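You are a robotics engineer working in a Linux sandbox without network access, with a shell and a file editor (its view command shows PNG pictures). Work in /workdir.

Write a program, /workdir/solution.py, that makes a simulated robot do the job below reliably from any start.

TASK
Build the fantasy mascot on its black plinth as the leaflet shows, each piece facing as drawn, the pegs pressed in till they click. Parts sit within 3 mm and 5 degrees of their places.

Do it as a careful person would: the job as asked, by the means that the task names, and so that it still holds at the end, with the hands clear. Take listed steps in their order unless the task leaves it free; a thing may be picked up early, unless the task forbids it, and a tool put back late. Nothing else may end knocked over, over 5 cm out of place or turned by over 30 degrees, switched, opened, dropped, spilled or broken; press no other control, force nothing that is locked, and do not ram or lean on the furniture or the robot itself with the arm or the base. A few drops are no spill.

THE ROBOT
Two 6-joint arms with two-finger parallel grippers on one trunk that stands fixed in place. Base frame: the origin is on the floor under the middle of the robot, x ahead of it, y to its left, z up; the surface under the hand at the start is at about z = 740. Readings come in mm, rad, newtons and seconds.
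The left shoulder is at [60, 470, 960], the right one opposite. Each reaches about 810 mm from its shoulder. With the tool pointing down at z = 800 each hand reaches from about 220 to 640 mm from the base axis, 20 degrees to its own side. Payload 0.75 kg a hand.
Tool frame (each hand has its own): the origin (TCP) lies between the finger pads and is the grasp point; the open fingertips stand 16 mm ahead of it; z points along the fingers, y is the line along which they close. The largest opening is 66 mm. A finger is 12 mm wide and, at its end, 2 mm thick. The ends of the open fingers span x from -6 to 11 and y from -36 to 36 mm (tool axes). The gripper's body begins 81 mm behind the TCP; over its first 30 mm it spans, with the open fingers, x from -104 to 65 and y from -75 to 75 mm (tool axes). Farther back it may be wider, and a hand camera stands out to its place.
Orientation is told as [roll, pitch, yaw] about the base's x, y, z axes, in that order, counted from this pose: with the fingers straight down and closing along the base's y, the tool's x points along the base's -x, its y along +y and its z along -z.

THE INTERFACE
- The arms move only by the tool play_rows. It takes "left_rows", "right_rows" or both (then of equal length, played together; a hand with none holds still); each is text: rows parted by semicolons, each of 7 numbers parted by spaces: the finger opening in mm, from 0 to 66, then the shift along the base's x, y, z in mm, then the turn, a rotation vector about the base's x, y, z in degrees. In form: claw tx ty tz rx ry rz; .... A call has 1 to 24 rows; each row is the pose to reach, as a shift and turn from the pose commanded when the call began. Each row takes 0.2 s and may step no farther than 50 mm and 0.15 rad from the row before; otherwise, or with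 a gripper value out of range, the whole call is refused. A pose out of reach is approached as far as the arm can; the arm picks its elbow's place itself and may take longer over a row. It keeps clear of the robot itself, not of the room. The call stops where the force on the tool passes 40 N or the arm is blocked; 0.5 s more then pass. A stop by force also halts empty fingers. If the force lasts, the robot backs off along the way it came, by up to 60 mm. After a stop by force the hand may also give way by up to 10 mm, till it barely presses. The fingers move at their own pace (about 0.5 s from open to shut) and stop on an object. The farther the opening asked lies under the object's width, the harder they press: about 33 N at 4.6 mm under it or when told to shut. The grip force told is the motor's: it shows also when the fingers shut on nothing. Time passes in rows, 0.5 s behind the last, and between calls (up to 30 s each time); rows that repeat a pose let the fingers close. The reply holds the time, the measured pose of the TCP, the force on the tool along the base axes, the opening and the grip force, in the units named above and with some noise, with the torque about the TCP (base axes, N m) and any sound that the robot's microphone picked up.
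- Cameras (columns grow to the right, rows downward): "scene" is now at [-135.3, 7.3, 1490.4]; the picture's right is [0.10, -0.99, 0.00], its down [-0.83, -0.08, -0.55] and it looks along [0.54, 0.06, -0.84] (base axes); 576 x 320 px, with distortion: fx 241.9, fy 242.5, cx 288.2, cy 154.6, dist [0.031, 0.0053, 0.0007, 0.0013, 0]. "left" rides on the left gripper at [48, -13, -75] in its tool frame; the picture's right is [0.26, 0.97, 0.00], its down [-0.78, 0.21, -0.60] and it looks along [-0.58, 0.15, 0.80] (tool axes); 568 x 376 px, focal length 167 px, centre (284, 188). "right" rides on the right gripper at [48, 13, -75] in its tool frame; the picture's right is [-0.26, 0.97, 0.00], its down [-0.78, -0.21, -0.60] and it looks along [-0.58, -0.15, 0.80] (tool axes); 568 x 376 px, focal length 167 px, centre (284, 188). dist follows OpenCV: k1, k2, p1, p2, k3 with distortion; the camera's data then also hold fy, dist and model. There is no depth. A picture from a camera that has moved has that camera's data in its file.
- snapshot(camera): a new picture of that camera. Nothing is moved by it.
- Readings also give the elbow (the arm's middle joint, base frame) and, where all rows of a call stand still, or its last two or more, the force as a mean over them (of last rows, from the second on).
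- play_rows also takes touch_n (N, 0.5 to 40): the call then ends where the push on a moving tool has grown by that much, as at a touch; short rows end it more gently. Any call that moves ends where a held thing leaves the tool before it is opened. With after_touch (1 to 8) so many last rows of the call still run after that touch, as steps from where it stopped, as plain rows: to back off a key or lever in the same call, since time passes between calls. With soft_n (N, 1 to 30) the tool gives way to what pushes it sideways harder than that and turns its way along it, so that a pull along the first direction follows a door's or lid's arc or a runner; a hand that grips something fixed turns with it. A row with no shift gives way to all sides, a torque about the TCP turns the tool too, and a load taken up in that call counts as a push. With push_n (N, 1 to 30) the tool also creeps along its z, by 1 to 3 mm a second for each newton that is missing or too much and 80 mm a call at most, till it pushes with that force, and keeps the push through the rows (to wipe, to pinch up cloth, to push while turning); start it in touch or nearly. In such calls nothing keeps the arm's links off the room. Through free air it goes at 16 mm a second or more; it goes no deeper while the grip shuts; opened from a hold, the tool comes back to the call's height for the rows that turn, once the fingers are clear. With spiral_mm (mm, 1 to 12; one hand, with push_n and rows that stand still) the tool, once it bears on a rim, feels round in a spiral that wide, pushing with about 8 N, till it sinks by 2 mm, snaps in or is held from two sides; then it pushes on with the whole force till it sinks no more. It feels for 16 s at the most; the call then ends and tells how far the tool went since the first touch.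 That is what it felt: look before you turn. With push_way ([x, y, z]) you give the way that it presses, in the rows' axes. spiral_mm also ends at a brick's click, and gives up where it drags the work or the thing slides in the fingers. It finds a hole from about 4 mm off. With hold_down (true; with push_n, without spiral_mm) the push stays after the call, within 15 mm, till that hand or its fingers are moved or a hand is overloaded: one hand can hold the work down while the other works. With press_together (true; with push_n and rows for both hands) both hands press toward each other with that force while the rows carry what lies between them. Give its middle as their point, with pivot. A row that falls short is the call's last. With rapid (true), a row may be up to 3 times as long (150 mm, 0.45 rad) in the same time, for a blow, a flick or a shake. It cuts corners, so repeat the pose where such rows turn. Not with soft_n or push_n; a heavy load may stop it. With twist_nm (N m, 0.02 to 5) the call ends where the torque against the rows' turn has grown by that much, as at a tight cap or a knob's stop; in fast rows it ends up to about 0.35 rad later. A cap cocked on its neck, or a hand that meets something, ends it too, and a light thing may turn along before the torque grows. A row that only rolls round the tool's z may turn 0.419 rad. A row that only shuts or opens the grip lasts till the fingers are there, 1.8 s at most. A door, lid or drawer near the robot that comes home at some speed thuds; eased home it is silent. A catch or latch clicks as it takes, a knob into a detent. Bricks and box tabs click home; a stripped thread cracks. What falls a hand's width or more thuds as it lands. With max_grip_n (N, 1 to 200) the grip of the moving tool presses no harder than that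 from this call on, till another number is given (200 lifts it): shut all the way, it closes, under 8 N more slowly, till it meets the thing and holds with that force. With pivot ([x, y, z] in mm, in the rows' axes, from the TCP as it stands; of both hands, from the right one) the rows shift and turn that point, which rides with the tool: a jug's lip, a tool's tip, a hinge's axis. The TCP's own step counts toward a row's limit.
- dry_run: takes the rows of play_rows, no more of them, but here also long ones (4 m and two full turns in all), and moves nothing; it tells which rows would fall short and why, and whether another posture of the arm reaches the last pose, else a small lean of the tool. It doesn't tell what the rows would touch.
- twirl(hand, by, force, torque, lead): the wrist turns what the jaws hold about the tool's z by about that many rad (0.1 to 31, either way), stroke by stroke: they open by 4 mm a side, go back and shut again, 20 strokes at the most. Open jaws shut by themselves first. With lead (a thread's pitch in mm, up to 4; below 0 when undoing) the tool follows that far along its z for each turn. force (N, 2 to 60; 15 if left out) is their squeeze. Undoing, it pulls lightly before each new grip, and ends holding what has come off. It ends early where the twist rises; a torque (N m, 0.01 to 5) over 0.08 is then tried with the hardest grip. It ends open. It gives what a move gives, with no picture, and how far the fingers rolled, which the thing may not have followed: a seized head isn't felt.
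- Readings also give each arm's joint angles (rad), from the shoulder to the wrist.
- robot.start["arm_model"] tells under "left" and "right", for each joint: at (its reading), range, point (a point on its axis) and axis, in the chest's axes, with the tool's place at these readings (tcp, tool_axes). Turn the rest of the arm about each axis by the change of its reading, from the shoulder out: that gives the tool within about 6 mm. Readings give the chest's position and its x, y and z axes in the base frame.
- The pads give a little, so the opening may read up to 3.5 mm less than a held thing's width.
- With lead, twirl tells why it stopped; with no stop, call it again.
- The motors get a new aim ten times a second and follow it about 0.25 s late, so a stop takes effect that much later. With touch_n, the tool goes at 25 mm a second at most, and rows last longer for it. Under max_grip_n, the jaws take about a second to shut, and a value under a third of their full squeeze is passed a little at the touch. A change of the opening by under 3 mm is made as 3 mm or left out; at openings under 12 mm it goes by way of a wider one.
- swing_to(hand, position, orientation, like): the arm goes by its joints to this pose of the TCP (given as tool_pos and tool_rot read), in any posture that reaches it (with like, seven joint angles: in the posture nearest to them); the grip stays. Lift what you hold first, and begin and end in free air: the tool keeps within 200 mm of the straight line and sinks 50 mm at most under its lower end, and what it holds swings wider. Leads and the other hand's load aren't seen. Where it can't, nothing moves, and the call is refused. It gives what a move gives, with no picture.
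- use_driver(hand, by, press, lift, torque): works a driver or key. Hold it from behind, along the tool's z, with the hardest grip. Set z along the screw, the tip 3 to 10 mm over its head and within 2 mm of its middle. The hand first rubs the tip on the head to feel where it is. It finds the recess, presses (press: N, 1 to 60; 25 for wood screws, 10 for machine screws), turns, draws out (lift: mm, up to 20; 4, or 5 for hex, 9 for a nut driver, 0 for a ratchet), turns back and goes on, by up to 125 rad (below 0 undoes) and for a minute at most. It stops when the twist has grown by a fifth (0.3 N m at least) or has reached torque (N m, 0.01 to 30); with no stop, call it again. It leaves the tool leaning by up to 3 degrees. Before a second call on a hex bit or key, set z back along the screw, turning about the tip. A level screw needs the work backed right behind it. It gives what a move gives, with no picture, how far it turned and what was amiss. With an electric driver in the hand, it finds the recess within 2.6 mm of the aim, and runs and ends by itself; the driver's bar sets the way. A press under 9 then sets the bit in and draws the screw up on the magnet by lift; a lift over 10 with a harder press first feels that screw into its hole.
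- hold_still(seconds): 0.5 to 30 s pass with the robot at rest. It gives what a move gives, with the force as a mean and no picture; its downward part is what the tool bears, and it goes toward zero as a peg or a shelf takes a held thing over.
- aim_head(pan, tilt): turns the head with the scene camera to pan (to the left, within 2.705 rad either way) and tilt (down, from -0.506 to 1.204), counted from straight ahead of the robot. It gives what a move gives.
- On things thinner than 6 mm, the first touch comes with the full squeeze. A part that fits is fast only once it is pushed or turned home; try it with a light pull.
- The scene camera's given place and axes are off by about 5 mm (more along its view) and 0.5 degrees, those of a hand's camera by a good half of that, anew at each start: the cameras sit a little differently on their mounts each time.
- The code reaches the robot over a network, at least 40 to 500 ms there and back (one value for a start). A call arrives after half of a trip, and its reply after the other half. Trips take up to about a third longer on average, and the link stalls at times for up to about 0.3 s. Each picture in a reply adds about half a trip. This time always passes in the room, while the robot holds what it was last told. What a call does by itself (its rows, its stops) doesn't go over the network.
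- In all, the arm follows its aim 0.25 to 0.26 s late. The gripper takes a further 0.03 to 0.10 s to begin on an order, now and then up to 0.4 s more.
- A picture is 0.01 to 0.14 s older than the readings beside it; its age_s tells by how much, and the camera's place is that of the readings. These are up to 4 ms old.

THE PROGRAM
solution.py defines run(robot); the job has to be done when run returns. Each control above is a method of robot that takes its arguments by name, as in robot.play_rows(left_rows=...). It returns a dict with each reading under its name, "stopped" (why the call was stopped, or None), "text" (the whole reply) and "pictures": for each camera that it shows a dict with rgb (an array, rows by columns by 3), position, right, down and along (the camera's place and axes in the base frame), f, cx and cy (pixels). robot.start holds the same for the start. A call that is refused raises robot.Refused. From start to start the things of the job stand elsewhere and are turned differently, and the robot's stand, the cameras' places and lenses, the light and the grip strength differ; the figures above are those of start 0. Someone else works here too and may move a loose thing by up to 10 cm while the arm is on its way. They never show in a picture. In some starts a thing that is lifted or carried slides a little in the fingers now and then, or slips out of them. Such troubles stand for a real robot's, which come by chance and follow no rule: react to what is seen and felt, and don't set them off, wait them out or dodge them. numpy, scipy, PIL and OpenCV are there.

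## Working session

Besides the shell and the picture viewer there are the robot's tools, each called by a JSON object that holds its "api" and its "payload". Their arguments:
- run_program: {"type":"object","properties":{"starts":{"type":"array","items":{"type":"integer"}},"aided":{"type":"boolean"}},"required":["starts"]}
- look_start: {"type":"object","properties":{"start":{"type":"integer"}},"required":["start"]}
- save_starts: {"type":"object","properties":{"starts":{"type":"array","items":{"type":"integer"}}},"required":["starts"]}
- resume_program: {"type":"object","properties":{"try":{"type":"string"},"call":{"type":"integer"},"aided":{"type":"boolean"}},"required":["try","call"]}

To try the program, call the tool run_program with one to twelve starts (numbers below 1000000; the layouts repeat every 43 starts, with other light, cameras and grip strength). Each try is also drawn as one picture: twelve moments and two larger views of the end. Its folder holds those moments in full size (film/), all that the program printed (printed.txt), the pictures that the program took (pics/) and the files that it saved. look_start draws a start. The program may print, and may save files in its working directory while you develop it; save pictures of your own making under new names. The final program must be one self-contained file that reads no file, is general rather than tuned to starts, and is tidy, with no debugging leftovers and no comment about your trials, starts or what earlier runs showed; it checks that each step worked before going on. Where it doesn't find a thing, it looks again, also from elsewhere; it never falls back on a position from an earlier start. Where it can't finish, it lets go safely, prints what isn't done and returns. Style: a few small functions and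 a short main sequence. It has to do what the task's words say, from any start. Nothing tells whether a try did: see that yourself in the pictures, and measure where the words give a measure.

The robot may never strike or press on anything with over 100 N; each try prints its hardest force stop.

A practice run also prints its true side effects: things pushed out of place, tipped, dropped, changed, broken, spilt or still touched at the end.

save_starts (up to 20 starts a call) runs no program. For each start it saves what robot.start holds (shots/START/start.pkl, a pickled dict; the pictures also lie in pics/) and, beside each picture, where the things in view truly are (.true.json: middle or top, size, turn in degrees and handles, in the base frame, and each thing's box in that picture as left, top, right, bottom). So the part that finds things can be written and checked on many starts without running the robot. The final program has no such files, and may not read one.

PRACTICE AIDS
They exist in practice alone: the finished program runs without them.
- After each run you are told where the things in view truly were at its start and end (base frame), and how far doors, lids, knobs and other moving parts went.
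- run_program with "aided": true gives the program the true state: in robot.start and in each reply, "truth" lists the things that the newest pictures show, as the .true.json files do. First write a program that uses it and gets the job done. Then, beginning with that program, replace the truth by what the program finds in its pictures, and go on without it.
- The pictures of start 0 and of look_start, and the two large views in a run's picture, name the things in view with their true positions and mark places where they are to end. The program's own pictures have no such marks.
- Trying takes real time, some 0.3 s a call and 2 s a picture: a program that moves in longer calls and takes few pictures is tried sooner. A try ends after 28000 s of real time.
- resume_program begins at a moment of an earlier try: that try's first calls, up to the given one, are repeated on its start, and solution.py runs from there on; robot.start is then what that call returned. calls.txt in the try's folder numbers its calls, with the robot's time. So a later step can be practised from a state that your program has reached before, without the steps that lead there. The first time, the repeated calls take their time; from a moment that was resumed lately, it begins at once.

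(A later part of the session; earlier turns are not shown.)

```bash
cd /workdir; ls runs | tail -5; ls runs/044_start44 runs/044_start45 | head -80; wc -l src/*.py
```

```text
042_start21
043_start43
043_start48
044_start44
044_start45
runs/044_start44:
calls.txt
ck10_778.pkl
ck11_827.pkl
ck12_884.pkl
ck13_932.pkl
ck14_988.pkl
ck15_1058.pkl
ck16_1093.pkl
ck17_1137.pkl
ck18_1182.pkl
ck19_1279.pkl
ck1_328.pkl
ck20_1358.pkl
ck2_375.pkl
ck3_425.pkl
ck4_475.pkl
ck5_507.pkl
ck6_578.pkl
ck7_618.pkl
ck8_679.pkl
ck9_739.pkl
draw_529.pkl
draw_589.pkl
draw_632.pkl
draw_696.pkl
draw_750.pkl
film
film.png
pics
printed.txt
say.txt
solution.py
state.pkl
survey.pkl
trouble_1208.pkl
trouble_511.pkl

runs/044_start45:
calls.txt
ck10_927.pkl
ck11_975.pkl
ck12_1029.pkl
ck13_1070.pkl
ck14_1126.pkl
ck15_1171.pkl
ck15_1325.pkl
ck15_1571.pkl
ck16_1786.pkl
ck17_1856.pkl
ck18_1918.pkl
ck1_431.pkl
ck2_505.pkl
ck3_554.pkl
ck4_611.pkl
ck5_650.pkl
ck6_695.pkl
ck7_735.pkl
ck8_822.pkl
ck9_860.pkl
draw_663.pkl
draw_710.pkl
draw_746.pkl
draw_834.pkl
draw_873.pkl
film
film.png
pics
printed.txt
say.txt
solution.py
state.pkl
survey.pkl
trouble_1171.pkl
trouble_1386.pkl
trouble_1574.pkl
trouble_1669.pkl
trouble_1691.pkl
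trouble_1711.pkl
trouble_1732.pkl
    87 src/a_geo.py
   117 src/b_parts.py
   138 src/c_model.py
   122 src/d_compare.py
    60 src/e_kin.py
   102 src/f_arm.py
    94 src/g_world.py
   161 src/h_view.py
   164 src/i_find.py
   273 src/k_move.py
    72 src/l_survey.py
   255 src/m_search.py
   126 src/n_grasp.py
   169 src/o_plan.py
   247 src/p_hands.py
   274 src/q_seat.py
   161 src/r_free.py
   173 src/s_main.py
  2795 total
```

```bash
cd /workdir; ./lg 044_start45 0 4000 "FOUND|PLAN|PRESSED|SEAT|CUT|TROUBLE|ANEW|POKE|DRAW|BURDEN|SITE|PUSHED|LAY|GAVE|ASTRAY" 150 200
```

```text
[452 52] FOUND 19 [249.719 -436.514 613.088 419.243]
[452 96] SITE hind leg [563.5 -25.4 747.3] yaw 73 tilt 89 low 737.3 17.896611540109244 4.775124773804133 ('push', 'right', 'hind leg')
[520 101] PUSHED [-19. 69. 0.] off [0. 0. 0.] mm [0. 0. 0.] deg hind leg [544.2 -5.7 747.3] yaw 114 tilt 89 low 737.3 False
[520 123] SITE hind leg [541.7 51.9 747.3] yaw -66 tilt 89 low 737.3 8.16107598922724 4.375276255172048 ('push', 'left', 'hind leg')
[568 126] PUSHED [-67. 5. 0.] off [-9.7 -1.1 -1.8] mm [-0.1 -2.7 -0.2] deg hind leg [519.3 81.8 747.1] yaw -80 tilt 88 low 737.1 True
[568 138] PLAN hind leg (42, 17, 0) right 1 burden 1.6 cost 5.4 at [-5. 0. 4.] z [0.08 -0.87 0.49] y [0.99 -0. -0.16] w 35 p 36 wedge 0.03 hind leg [537.3 13. 748.1] yaw 114 tilt 89 low 738.1
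[606 139] CUT ['stopped in row 5 (right hand): the held thing left the tool; the commanded pose is now the measured one']
[608 139] TROUBLE 371 the hind leg slipped out of the fingers ['fill', 'place', 'fetch', 'pick', 'glide', 'follow']
[631 147] PLAN hind leg (42, 17, 0) left 1 burden 2.7 cost 6.6 at [-2. 1. 48.] z [0.26 -0.97 -0.02] y [0.96 0.26 -0.06] w 39 p 40 wedge 0.03 hind leg [519.3 81.8 747.1] yaw -80 tilt 88 low 737.1
[721 153] PRESSED 14.0 of 34 [0.02 0. -1. ] [-0.1 -0.5 -1. ] [-5.8 -5.7 7.7] 0.0 1
[726 154] SEAT hind leg clicks 1 True [-0. -0.1 -0.5] mm [0.2 0.5 0.4] deg [42. 16.9 -0.5]
[726 158] PLAN front leg (-44, -17, 0) left 1 burden 0.0 cost 3.5 at [-5. 0. 4.] z [-0. -1. -0.] y [-1. 0. 0.03] w 29 p 30 wedge -0.01 front leg [293.5 31.3 748.9] yaw 63 tilt 90 low 739.8
[819 164] PRESSED 20.0 of 22 [-0. 0. -1.] [-0.8 -2.4 -2.5] [0.8 1. 13.8] -0.2 0
[824 164] SEAT front leg clicks 0 True [1.4 -0.6 -0.3] mm [-0.1 -2.4 1.3] deg [-42.6 -17.6 -0.3]
[824 165] ANEW left cost 1.1 at [7. -4. 20.] z [0.73 -0.43 -0.53] y [0.5 0.87 -0.02] w 15 p 20 wedge 0.27
[857 166] PRESSED 16.0 of 32 [0.03 0.14 -1. ] [-0.9 -0.6 -1.1] [4.9 -6.4 12. ] -0.2 1
[868 168] SEAT front leg clicks 1 True [-0.4 -0.4 0.3] mm [-0.5 0.4 -0.4] deg [-44.4 -17.4 0.3]
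[868 171] PLAN front leg (-44, 17, 0) left 1 burden 0.1 cost 5.6 at [-6. 3. 5.] z [0.24 -0.93 -0.27] y [0.97 0.26 -0.03] w 29 p 30 wedge -0.05 front leg [548.7 126. 746.9] yaw -72 tilt 88 low 737.1
[950 178] PRESSED 16.0 of 18 [-0.07 0. -1. ] [0.5 -0.5 -0.9] [4.9 9.9 10.4] -0.2 1
[955 178] SEAT front leg clicks 1 True [0.6 -0. -0.5] mm [-0.1 0. 0.1] deg [-43.4 17. -0.5]
[955 181] PLAN hind leg (42, -17, 0) right 1 burden 3.3 cost 9.6 at [-2. 3. 46.] z [0.25 -0.84 0.49] y [0.96 0.26 -0.06] w 39 p 40 wedge 0.08 hind leg [537.1 2.3 747.5] yaw 115 tilt 89 low 737.4
[1074 193] PRESSED 20.0 of 20 [-0.03 0.04 -1. ] [-0.6 -0.4 -1.4] [0. -1.5 15. ] 0.1 1
[1078 193] SEAT hind leg clicks 1 True [0.6 0.7 0.2] mm [0.2 -0.2 -0.1] deg [42.6 -16.3 0.2]
[1078 193] PLAN body (0.5, 0, 86.8) left 0 burden 0.8 cost 4.0 at [7. 0. 3.] z [0.53 -0. -0.85] y [-0. -1. 0.] w 58 p 58 wedge -0.01 body [297. 194.4 772.2] yaw -94 tilt 0 low 738.4
[1159 211] PRESSED 20.0 of 19 [-0.01 0. -1. ] [0. 0.2 0.1] [9.6 -9.9 14. ] 0.0 0
[1164 213] SEAT body clicks 0 True [-0.7 0.6 -1.5] mm [-0.5 -0.4 -0.2] deg [-0.2 0.6 85.3]
[1164 227] PLAN spine (8.5, 0, 39) right 0 burden 0.0 cost 4.5 at [3. 0. 17.] z [0. -0. -1.] y [0. 1. 0.] w 9 p 9 wedge 0.08 spine [302.8 -277.8 770.5] yaw -11 tilt 1 low 748.5
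[1211 228] DRAW 0.3223592 0.2637211 -1.8 663 [-0.7 1.5 -23.4] mm [-0.2 -0.2 -0.4] deg [2.6 2. -6.7]
[1267 234] PRESSED 20.0 of 24 [-0.03 0.04 -1. ] [0.5 0. -1.6] [2.7 2.2 16.5] 0.0 1
[1272 235] SEAT spine clicks 1 True [-0.2 0.3 -0.4] mm [0.4 0. 0.3] deg [8.3 0.3 38.6]
[1272 248] PLAN spine (27.5, 0, 39.6) right 0 burden 0.0 cost 4.5 at [3. 0. 17.] z [0. -0. -1.] y [0. -1. 0.] w 9 p 9 wedge 0.08 spine [319.3 -192.8 770.8] yaw -101 tilt 1 low 748.9
[1324 249] DRAW 0.19143696 0.30069125 -1.0 710 [-2.5 -2.1 -21.3] mm [0.1 -0.1 0.3] deg [2.8 2.2 -6.4]
[1360 252] PRESSED 16.0 of 24 [-0.03 0.04 -1. ] [0.3 0.4 -1.4] [-5.2 -7.4 10.4] 0.0 1
[1365 253] SEAT spine clicks 1 True [-0.1 0. 0.1] mm [0.6 -0.1 -1.5] deg [27.4 0. 39.7]
[1365 262] PLAN spine (-10.5, 0, 37.4) right 0 burden 0.0 cost 4.6 at [2. 0. 18.] z [-0.26 0. -0.97] y [0. 1. 0.] w 9 p 9 wedge 0.07 spine [283.2 -362.9 769.3] yaw 78 tilt 0 low 747.3
[1399 262] DRAW 0.5892701 0.4487045 0.2 746 [5.7 -0.2 -21.5] mm [-0.1 0.1 0.3] deg [-2.1 -1.4 -5.6]
[1500 275] PRESSED 24.0 of 23 [-0. 0.06 -1. ] [-0.1 -0.8 -1.4] [4.3 4.3 17.3] 0.0 0
[1505 276] SEAT spine clicks 0 True [-0. 0.4 0.9] mm [0.7 -0.5 -0.4] deg [-10.5 0.4 38.3]
[1505 277] ANEW left cost 3.9 at [2. 0. 25.] z [0.98 -0. -0.19] y [-0. -1. 0.] w 7 p 9 wedge 0.12
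[1542 278] PRESSED 24.0 of 25 [-0.03 0.02 -1. ] [0.1 -0.9 -1.3] [3.1 -3.8 22.8] 0.0 1
[1547 278] SEAT spine clicks 1 True [-0.2 0.1 -0.3] mm [0.2 0.2 -0. ] deg [-10.7 0.1 37.1]
[1547 285] PLAN spine (-29.5, 0, 34.6) right 0 burden 0.0 cost 4.6 at [2. 0. 18.] z [-0.26 0. -0.97] y [0. 1. 0.] w 9 p 9 wedge 0.07 spine [310.8 -233.4 770.6] yaw 76 tilt 1 low 748.6
[1579 285] DRAW 0.96764 0.92159146 0.1 834 [4.3 -1.6 -20.5] mm [0. -0. 0.2] deg [-0.2 -0.2 -6. ]
[1632 291] PRESSED 12.0 of 23 [-0. 0.04 -1. ] [-0.3 -0.3 -1. ] [5.5 5.5 9. ] 0.0 1
[1637 292] SEAT spine clicks 1 True [0.5 0.4 0.1] mm [0.9 -1.8 0.8] deg [-29. 0.4 34.7]
[1637 294] PLAN spine (46.5, 0, 36.3) right 0 burden 0.0 cost 4.5 at [3. 0. 17.] z [0. -0. -1.] y [0. 1. 0.] w 9 p 9 wedge 0.08 spine [291.4 -322.2 769. ] yaw -102 tilt 1 low 747.0
[1665 294] DRAW 0.96997625 0.7739401 0.6 873 [1.5 0. -23.3] mm [-0.1 0.1 -0.4] deg [-0.5 0.2 -7.4]
[1712 303] PRESSED 24.0 of 24 [-0. 0.06 -1. ] [-1.1 -1.2 -2.7] [2.9 1.2 15.6] -0.2 0
[1716 304] SEAT spine clicks 0 True [-0.1 -0.1 1.1] mm [-0.5 0.6 -0.8] deg [46.4 -0.1 37.4]
[1716 305] ANEW right cost 3.0 at [0. 0. 20.] z [-0.99 0. -0.16] y [0. 1. -0.] w 8 p 9 wedge 0.11
[1753 306] PRESSED 24.0 of 25 [-0.02 0.06 -1. ] [-1.1 -1.5 -3.4] [6.4 3.7 18.7] 0.0 1
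[1758 306] SEAT spine clicks 1 True [0.2 -0.2 -0.1] mm [0.6 0. -0.5] deg [46.7 -0.2 36.2]
[1758 307] PLAN tail (65.8, 0, 29.7) left 1 burden 0.1 cost 4.0 at [-0. 0. -12.] z [-0. -0.97 -0.26] y [1. -0. -0.] w 8 p 8 wedge -0.05 tail [509.1 418.5 746.6] yaw 66 tilt 93 low 738.0
[1855 320] PRESSED 16.0 of 22 [0.02 0.24 -1. ] [0.3 -0.3 -1.7] [1. -2.5 11.7] -0.1 1
[1860 321] SEAT tail clicks 1 True [0. 0.3 0.1] mm [0.5 -0.1 -0.6] deg [65.8 0.3 29.8]
[1860 322] PLAN flame (23.9, 0, 64.9) left 1 burden 0.6 cost 4.8 at [0. 0. 9.] z [-0. -1. -0.] y [-1. 0. -0.02] w 27 p 28 wedge -0.12 flame [271.3 -76.7 748.9] yaw 104 tilt 93 low 741.5
[1961 330] PRESSED 18.0 of 24 [0. 0.32 -1. ] [0.5 0.7 -1.6] [-3.2 -7.9 11.6] 0.0 1
[1966 330] SEAT flame clicks 1 True [-0.2 -1.1 0.9] mm [1.4 -0.5 0.8] deg [23.7 -1.1 65.8]
[1966 332] PLAN neck (-58.1, 0, 30.8) left 0 burden 2.7 cost 5.7 at [-10. -1. 37.] z [-0.34 0.5 -0.8 ] y [0.69 0.71 0.15] w 24 p 25 wedge 0.50 neck [614.1 309.4 753.5] yaw -31 tilt 59 low 736.6
[2082 407] PRESSED 26.0 of 34 [0.03 -0.2 -1. ] [-0.5 0.1 -1.2] [1.6 1. 22.6] 0.0 1
[2087 408] SEAT neck clicks 1 True [-0.1 -0.2 0.4] mm [-1. -0.3 -0.4] deg [-58.2 -0.2 31.2]
[2087 408] PLAN head (-28.1, 0, 58.8) left 0 burden 0.1 cost 3.0 at [14. 1. -2.] z [0.05 0.26 -0.96] y [-0.01 0.97 0.26] w 51 p 52 wedge -0.12 head [272.7 329.1 761.2] yaw 4 tilt 1 low 739.1
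[2143 414] PRESSED 14.0 of 15 [-0.03 -0.22 -1. ] [0.1 -0.5 -1.2] [-5.6 10.9 7.8] -0.3 0
[2148 415] SEAT head clicks 0 True [-0.4 -0.2 1.5] mm [0.1 -0. -0.4] deg [-28.5 -0.2 60.3]
[2148 415] POKE left (16.4, 0) cost 0.0 at [16. -1. 31.] z [0.09 0.13 -0.99] y [-0.84 -0.52 -0.15] w 0 p 0 wedge 0.00
[2184 418] PRESSED 24 of 30 [-0.01 -0.12 -1. ] [-0.6 0.6 -1.1] [2.9 -0.7 20.2] 0.0 1
[2198 419] SEAT head clicks 1 True [-0.6 0.2 0.1] mm [0.2 0.1 0.3] deg [-28.7 0.2 58.9]
[2198 423] PLAN right horn (5.6, 10, 22.7) right 1 burden 0.0 cost 4.6 at [-1. -3. 4.] z [0.26 0.97 -0.01] y [-0.97 0.26 -0. ] w 12 p 12 wedge -0.01 right horn [569. -264.3 746.2] yaw -49 tilt 83 low 
[2288 435] PRESSED 14.0 of 28 [-0.13 -0.17 -1. ] [-0.3 0.1 -1.2] [4.6 1.3 13.5] 0.0 1
[2292 437] SEAT right horn clicks 1 True [0.1 0.2 0.2] mm [0.4 0.4 0.1] deg [5.7 10.2 22.9]
[2292 437] TROUBLE 1171 no left horn is to be found ['fill', 'place', 'fetch']
[2465 452] GAVE UP no left horn is to be found
[2471 456] PLAN right ear (31.2, 12, 23.8) right 1 burden 1.2 cost 7.3 at [3. 0. -10.] z [-0.97 0. -0.26] y [0. 1. 0.] w 6 p 7 wedge 0.00 right ear [262.6 -159.5 747.1] yaw 139 tilt 101 low 740.9
[2572 467] PRESSED 22.0 of 23 [-0.27 0.01 -1. ] [-0.5 0.4 -0.8] [1.5 2.3 20.3] 0.1 0
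[2600 478] SEAT right ear clicks 0 False [0. 0. -0.] mm [-0. 0. -0.] deg [31.2 12. 23.8]
[2600 478] TROUBLE 1386 the right ear is not in its seat ['fill']
[2641 486] SEAT right ear clicks 0 False [0. 0. 0.] mm [-0. -0. 0.] deg [31.2 12. 23.8]
[2849 510] GAVE UP no right ear is to be found
[2856 512] PLAN left ear (31.2, -12, 23.8) right 1 burden 4.3 cost 9.3 at [0. 0. -10.] z [-1. 0. -0.] y [0. -1. -0.] w 6 p 6 wedge 0.00 left ear [575.1 -192.2 746.5] yaw -162 tilt 102 low 740.4
[2865 512] TROUBLE 1574 a pose is out of reach ['fill', 'place', 'fetch', 'pick', 'take_hold', 'steer', 'glide', 'straight']
[2884 534] BURDEN 7.325620098473781 3.1687927054877103 left ear [576.2 -194.1 745. ] yaw -156 tilt 99 low 738.6 ('push', 'right', 'left ear')
[2952 542] PUSHED [-22. -62. 0.] off [0. -0. 0.] mm [0. -0. 0.] deg left ear [549.4 -232. 745. ] yaw 110 tilt 99 low 738.6 False
[2952 544] PLAN left ear (31.2, -12, 23.8) right 2 burden 2.1 cost 11.2 at [7. -12. 24.] z [-0.98 0.13 0.13] y [-0.17 -0.87 -0.46] w 19 p 19 wedge 0.15 left ear [582.9 -238.5 747. ] yaw -133 tilt 104 
[3081 566] TROUBLE 1669 the left ear or its seat is not to be seen ['fill', 'place', 'insert']
[3151 582] TROUBLE 1691 the left ear or its seat is not to be seen ['fill', 'place', 'insert']
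[3213 598] TROUBLE 1711 the left ear or its seat is not to be seen ['fill', 'place', 'insert']
[3279 614] TROUBLE 1732 the left ear or its seat is not to be seen ['fill', 'place', 'insert']
[3350 630] TROUBLE 1753 the left ear or its seat is not to be seen ['fill', 'place', 'insert']
[3425 644] PRESSED 12.0 of 28 [0.01 -0.02 -1. ] [-0. 0.5 -1. ] [1. 9. 9.] 0.0 1
[3430 645] SEAT left ear clicks 1 True [0.2 -0.1 -0.2] mm [0.1 0.1 -3.8] deg [31.4 -12.1 23.6]
[3430 653] PLAN left wing (-20.3, -17, 33) right 1 burden 2.4 cost 9.1 at [-0. 3. -11.] z [-0. -0.97 -0.26] y [1. -0. -0.] w 7 p 7 wedge 0.00 left wing [343.7 -427. 742.3] yaw 64 tilt 75 low 738.3
[3492 658] TROUBLE 1811 the fingers missed the left wing ['fill', 'place', 'bring', 'hand_over', 'take_hold']
[3612 695] PRESSED 16.0 of 21 [0.24 0.14 -1. ] [-0.1 0.3 -1.2] [-4.3 3.1 10.6] 0.0 1
[3617 696] SEAT left wing clicks 1 True [-0.3 0.1 0.3] mm [0.3 -0.1 0.2] deg [-20.6 -16.9 33.3]
[3617 701] PLAN right wing (-20.3, 17, 33) right 2 burden 0.0 cost 10.5 at [-0. 2. -13.] z [-0. -0.5 0.87] y [1. -0. -0.] w 7 p 7 wedge 0.00 right wing [545.8 -116.1 746.8] yaw 178 tilt 112 low 739.5
[3796 759] PRESSED 12.0 of 21 [-0.22 0.23 -1. ] [0.4 0. -1.2] [10.8 2.4 10.8] 0.0 1
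[3800 760] SEAT right wing clicks 1 True [0.2 -0.6 0.2] mm [-0.2 -0.2 0.1] deg [-20.1 16.4 33.2]
```

View /workdir/runs/044_start44/film.png

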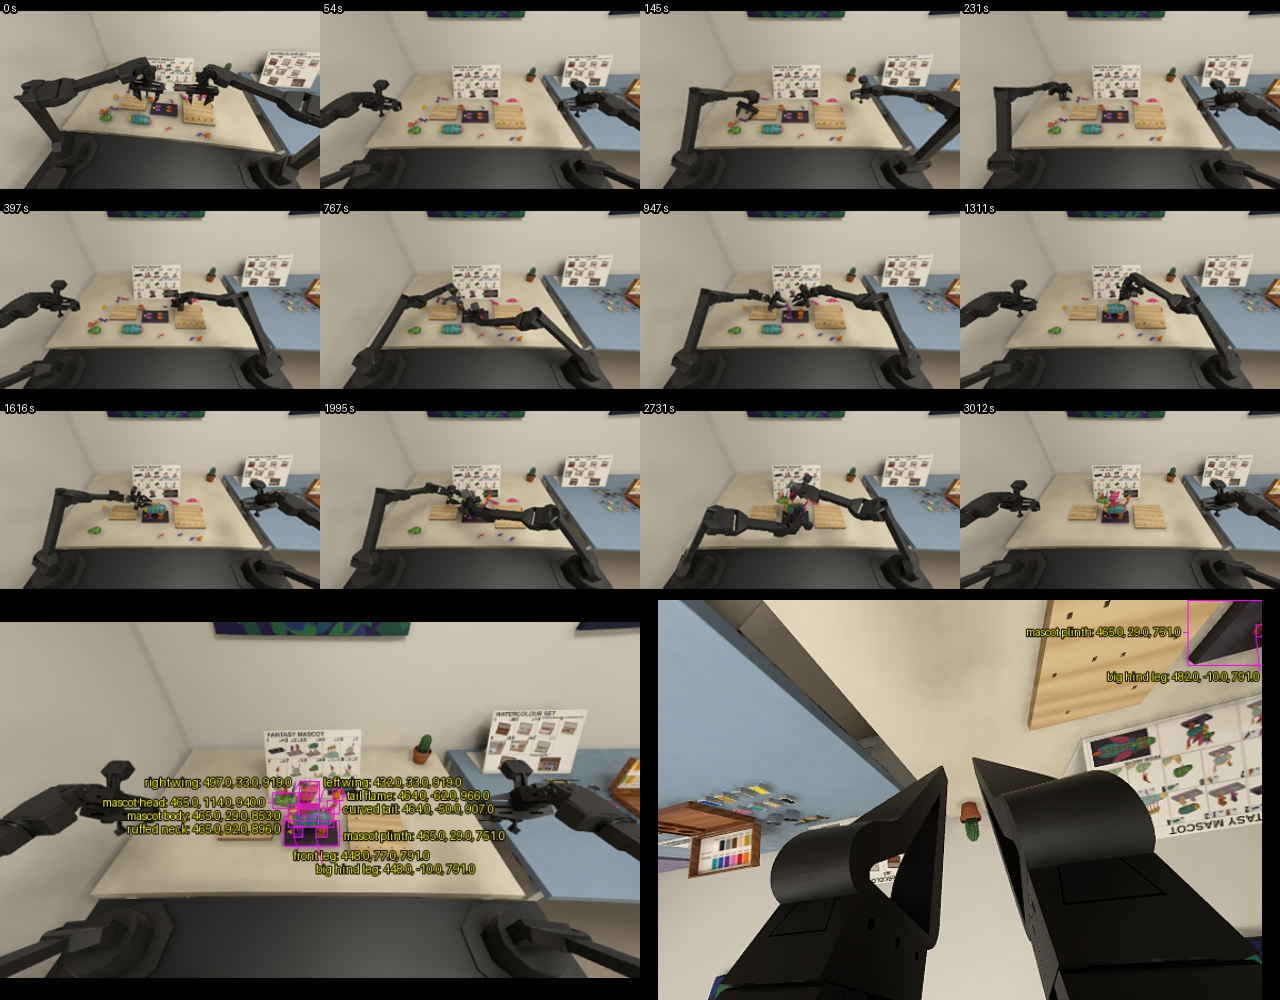

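View /workdir/runs/044_start45/film.png

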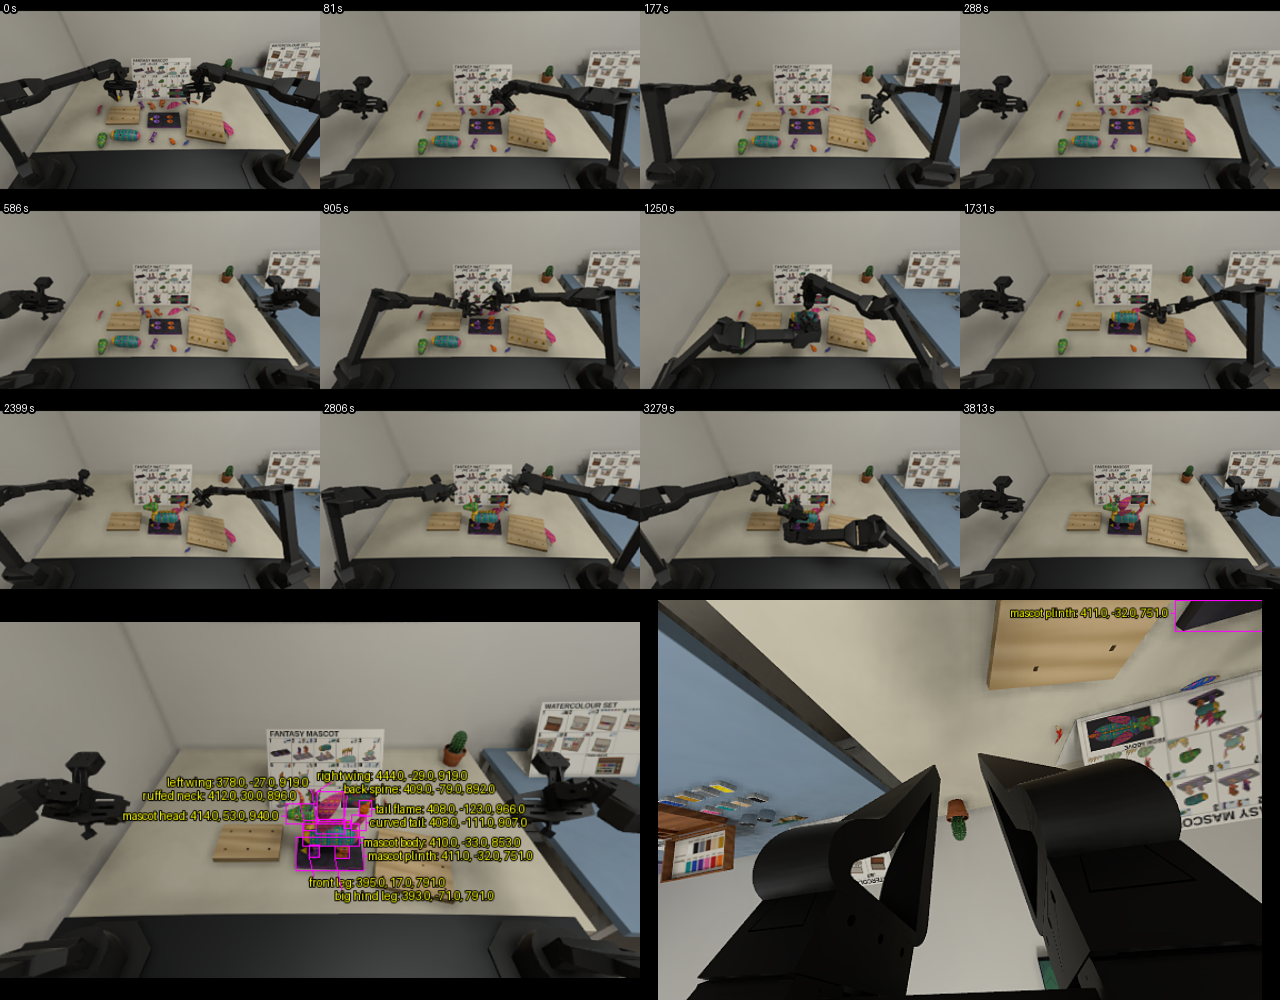

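```bash
cd /workdir; ./lg 044_start44 0 4000 "FOUND|PLAN|SEAT|CUT|TROUBLE|ANEW|POKE|BURDEN|SITE|PUSHED|LAY|GAVE|ASTRAY" 150 170
```

```text
[322 41] FOUND 20 [285.302 -356.911 670.35 493.656]
[322 62] SITE right ear [568.1 -26.2 747.3] yaw -135 tilt 104 low 741.3 30.0 5.648478117223149 ('push', 'right', 'right ear')
[382 65] PUSHED [-17. -79. 0.] off [0. 0. 0.] mm [-0. -0. 0.] deg right ear [557. -85. 747.3] yaw 168 tilt 104 low 741.3 False
[382 77] SITE right ear [574.1 -49. 746.8] yaw -90 tilt 103 low 740.7 30.0 8.471527956792325 ('push', 'right', 'right ear')
[425 79] PUSHED [51. 14. 0.] off [-0. 0. -0.] mm [-0. 0. 0.] deg right ear [586.3 -41.8 746.8] yaw -22 tilt 103 low 740.7 False
[425 92] SITE right ear [573.5 -58.5 746.2] yaw -15 tilt 101 low 739.9 30.0 5.238499386230764 ('push', 'right', 'right ear')
[465 94] PUSHED [18. 12. 0.] off [-1.4 15.9 -11. ] mm [35.9 -3.5 -7.6] deg right ear [576.9 -54.1 745.6] yaw 36 tilt 102 low 739.4 True
[465 94] SITE right ear [576.9 -54.1 745.6] yaw 36 tilt 102 low 739.4 15.638822058949923 9.628777749221467 ('set_aside', 'right', 'right ear')
[479 95] LAY [1.844] right ear [307.8 -149.2 745.7] yaw -41 tilt 109 low 739.9
[490 101] PLAN hind leg (42, 17, 0) left 1 burden 0.0 cost 3.9 at [-5. 0. 4.] z [0.04 -0.97 0.26] y [-0.99 0. 0.16] w 35 p 35 wedge 0.04 hind leg [406.2 494.8 745.9] yaw 
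[671 117] SEAT hind leg clicks 1 True [0.4 0.1 0.1] mm [0.6 -0. -0.2] deg [42.4 17.1 0.1]
[671 121] PLAN front leg (-44, 17, 0) left 1 burden 0.0 cost 6.0 at [1. 0. 24.] z [-0. -1. -0.] y [1. -0. -0.04] w 16 p 18 wedge 0.02 front leg [440.9 431.7 745.3] yaw 15
[769 128] SEAT front leg clicks 1 True [0.1 0.1 -0.4] mm [-0.1 -0.2 0. ] deg [-43.9 17.1 -0.4]
[769 131] PLAN hind leg (42, -17, 0) left 1 burden 1.6 cost 7.6 at [-2. 0. 48.] z [-0.02 -0.97 -0.26] y [1. -0. -0.06] w 40 p 41 wedge -0.01 hind leg [565.4 147.1 746.9] 
[912 180] SEAT hind leg clicks 1 True [0.1 -0.4 0.1] mm [-0.4 0.2 -0.3] deg [42.1 -17.4 0.1]
[912 181] PLAN front leg (-44, -17, 0) left 1 burden 0.0 cost 5.8 at [-0. 0. 51.] z [-0. -0.97 -0.26] y [-1. 0. 0.] w 23 p 24 wedge -0.09 front leg [660.8 375.8 745.2] ya
[1015 192] SEAT front leg clicks 1 True [0.7 -0.2 -0.4] mm [-0.7 -0.6 -0.2] deg [-43.3 -17.2 -0.4]
[1015 192] PLAN body (0.5, 0, 86.8) left 0 burden 0.8 cost 3.7 at [1. -0. -8.] z [0.3 -0. -0.95] y [-0. -1. 0.] w 57 p 58 wedge -0.13 body [344.8 196.3 771.8] yaw -92 til
[1088 209] SEAT body clicks 0 True [-0.2 0.2 -1.4] mm [-0.3 0.1 0.1] deg [0.3 0.2 85.4]
[1088 222] PLAN spine (8.5, 0, 39) right 0 burden 1.1 cost 2.7 at [-4. 0. 17.] z [-0.91 0. -0.41] y [0. -1. -0.] w 8 p 9 wedge 0.07 spine [391.3 -278.1 770.6] yaw -90 til
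[1122 227] TROUBLE 511 the spine is not where it was ['fill', 'place', 'fetch', 'pick', 'come_to_loose']
[1139 236] PLAN spine (8.5, 0, 39) right 0 burden 2.3 cost 5.0 at [-4. 0. 11.] z [-0.71 0. -0.71] y [0. 1. -0.] w 8 p 9 wedge -0.05 spine [391.4 -278.4 771. ] yaw -90 til
[1215 246] SEAT spine clicks 0 True [0.1 -0.2 1. ] mm [-0.4 -0.7 -1.5] deg [8.6 -0.2 40. ]
[1215 246] ANEW left cost 2.1 at [7. 7. 21.] z [0.33 0.93 0.15] y [-0.9 0.26 0.35] w 11 p 15 wedge 0.31
[1262 250] SEAT spine clicks 1 True [-0.1 -0.2 0.1] mm [0.8 -0.5 0.5] deg [8.4 -0.2 39.1]
[1262 262] PLAN spine (27.5, 0, 39.6) right 0 burden 0.0 cost 4.7 at [2. 0. 18.] z [-0.36 0. -0.93] y [0. 1. -0.] w 9 p 9 wedge 0.07 spine [393.4 -232.6 771.8] yaw -0 til
[1354 268] SEAT spine clicks 1 True [-0. 0.1 0. ] mm [0.1 -0.4 -1. ] deg [27.5 0.1 39.6]
[1354 277] PLAN spine (-10.5, 0, 37.4) right 0 burden 0.4 cost 3.9 at [-4. 0. 11.] z [-0.71 0. -0.71] y [0. -1. -0.] w 8 p 9 wedge -0.05 spine [390.9 -319.4 770.7] yaw 90
[1465 290] SEAT spine clicks 0 True [-0. -0.2 0.9] mm [-1. -0.7 1.4] deg [-10.5 -0.2 38.3]
[1465 291] ANEW left cost 3.9 at [2. 0. 25.] z [0.98 -0. -0.19] y [0. 1. -0.] w 7 p 9 wedge 0.12
[1496 293] SEAT spine clicks 1 True [-1.6 -0.8 -0.7] mm [-1.7 0.8 -1. ] deg [-12.1 -0.8 36.7]
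[1496 300] PLAN spine (-29.5, 0, 34.6) right 0 burden 1.0 cost 4.8 at [-4. 0. 11.] z [-0.71 0. -0.71] y [0. -1. -0.] w 8 p 9 wedge -0.05 spine [391.9 -186.9 771.6] yaw 89
[1596 307] SEAT spine clicks 0 True [0.3 0.1 1.3] mm [0.8 -0.8 -1.8] deg [-29.2 0.1 35.9]
[1596 308] ANEW left cost 3.9 at [2. 0. 25.] z [0.98 -0. -0.19] y [0. 1. -0.] w 7 p 9 wedge 0.12
[1627 309] SEAT spine clicks 1 True [-0.4 -0.4 0.1] mm [-0.5 0.1 -0.1] deg [-29.9 -0.4 34.7]
[1627 312] PLAN spine (46.5, 0, 36.3) right 0 burden 0.0 cost 4.6 at [2. 0. 18.] z [-0.26 0. -0.97] y [0. 1. 0.] w 9 p 9 wedge 0.07 spine [392. -145.8 771.9] yaw -90 tilt
[1703 317] SEAT spine clicks 1 True [0.1 0. 0.1] mm [-0. -0.5 0. ] deg [46.6 0. 36.4]
[1703 318] PLAN tail (65.8, 0, 29.7) left 1 burden 1.2 cost 5.7 at [25. 3. 57.] z [-0.5 -0.87 0. ] y [-0.87 0.5 0. ] w 17 p 18 wedge 0.12 tail [669.9 306.8 745.4] yaw 146
[1801 329] SEAT tail clicks 1 True [-0.2 0. 0.2] mm [0.2 0.4 1.3] deg [65.6 0. 29.9]
[1801 330] PLAN flame (23.9, 0, 64.9) right 1 burden 0.4 cost 5.5 at [1. 3. 18.] z [0.12 -0.87 0.49] y [0.97 -0. -0.24] w 27 p 27 wedge 0.06 flame [287.7 -285.7 747.3] ya
[1926 337] SEAT flame clicks 1 True [0. -0.5 0.5] mm [-0.5 -0.4 -0.6] deg [23.9 -0.5 65.4]
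[1926 338] PLAN neck (-58.1, 0, 30.8) left 1 burden 0.7 cost 5.5 at [-4. -0. 17.] z [-0.97 -0.26 0. ] y [-0.26 0.97 0. ] w 41 p 43 wedge 0.03 neck [559.5 457.8 752. ] yaw
[2026 354] SEAT neck clicks 1 True [-0.2 -0.5 -0.2] mm [-0.5 -0.6 0.1] deg [-58.3 -0.5 30.6]
[2026 354] PLAN head (-28.1, 0, 58.8) left 0 burden 0.0 cost 2.0 at [18. 0. -6.] z [0.54 -0. -0.84] y [-0. 1. -0.] w 49 p 50 wedge -0.11 head [342.5 456.8 759.4] yaw -87 
[2096 360] SEAT head clicks 0 True [-0. -0.6 1.2] mm [-0.3 0.3 -0.2] deg [-28.1 -0.6 60. ]
[2096 360] POKE left (16.4, 0) cost 0.0 at [16. -1. 31.] z [0.04 0.14 -0.99] y [0.33 -0.94 -0.12] w 0 p 0 wedge 0.00
[2147 362] SEAT head clicks 1 True [-0. -1.1 0.5] mm [0.5 0.3 -0.1] deg [-28.1 -1.1 59.3]
[2147 392] BURDEN 7.886568152284654 3.170548213455629 right horn [542.9 -354.1 746.6] yaw -113 tilt 82 low 740.7 ('push', 'right', 'right horn')
[2211 395] PUSHED [-77. -29. 0.] off [0. 0. 0.] mm [0. 0. 0.] deg right horn [522. -381.6 746.6] yaw -111 tilt 82 low 740.7 False
[2211 396] PLAN right horn (5.6, 10, 22.7) right 1 burden 0.0 cost 5.0 at [-1. -3. 5.] z [0.25 0.93 -0.27] y [-0.97 0.26 -0. ] w 11 p 12 wedge -0.01 right horn [483.6 -39
[2313 408] SEAT right horn clicks 1 True [0.2 0. 0.2] mm [0.4 0.1 -1.1] deg [5.8 10. 22.9]
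[2313 408] PLAN left horn (5.6, -10, 22.7) right 0 burden 0.0 cost 1.8 at [1. -4. 14.] z [-0.26 0.94 0.2 ] y [-0.97 -0.25 -0.07] w 11 p 12 wedge 0.08 left horn [305. -16.
[2381 412] SEAT left horn clicks 1 True [0.3 -0.4 -0.3] mm [-0.1 0.5 -0.1] deg [5.9 -10.4 22.4]
[2381 415] PLAN left ear (31.2, -12, 23.8) right 1 burden 0.0 cost 5.0 at [0. 0. -10.] z [-1. 0. -0.] y [0. -1. -0.] w 6 p 6 wedge 0.00 left ear [284.7 -230.9 746.7] yaw 
[2465 422] SEAT left ear clicks 1 True [0.2 -0.3 -0.1] mm [0. -0.2 -0.3] deg [31.4 -12.3 23.7]
[2465 423] PLAN right ear (31.2, 12, 23.8) right 1 burden 0.0 cost 5.3 at [0. 0. -10.] z [-1. 0. -0.] y [0. 1. 0.] w 6 p 6 wedge 0.00 right ear [310.2 -146.5 747. ] yaw -
[2567 446] SEAT right ear clicks 1 True [-0.3 -0.1 -0.2] mm [-0.1 0.2 -1.2] deg [30.9 11.9 23.6]
[2567 453] PLAN right wing (-20.3, 17, 33) right 1 burden 0.0 cost 10.7 at [-0. 0. -10.] z [-0. -0.26 0.97] y [1. -0. -0.] w 7 p 7 wedge 0.00 right wing [646.8 -306.5 748
[2630 458] TROUBLE 1208 the fingers missed the right wing ['fill', 'place', 'bring', 'hand_over', 'take_hold']
[2820 509] SEAT right wing clicks 1 True [-0. 0.3 0.4] mm [0.4 -0.1 -0.9] deg [-20.3 17.3 33.4]
[2820 514] PLAN left wing (-20.3, -17, 33) right 1 burden 1.3 cost 7.7 at [0. 0. -12.] z [-0. -1. -0.] y [-1. 0. 0.] w 6 p 7 wedge 0.00 left wing [606.4 -137. 756.8] yaw 
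[2947 535] SEAT left wing clicks 0 True [-0.2 0.3 1.5] mm [0. 0.1 -0.3] deg [-20.5 -16.7 34.5]
[2947 537] ANEW left cost 6.0 at [17. -13. 62.] z [0. 0.93 0.36] y [-0.87 -0.18 0.46] w 48 p 51 wedge 0.32
[2999 542] SEAT left wing clicks 1 True [-0.1 0.6 0.5] mm [0.9 -0.2 0.2] deg [-20.4 -16.4 33.5]
```

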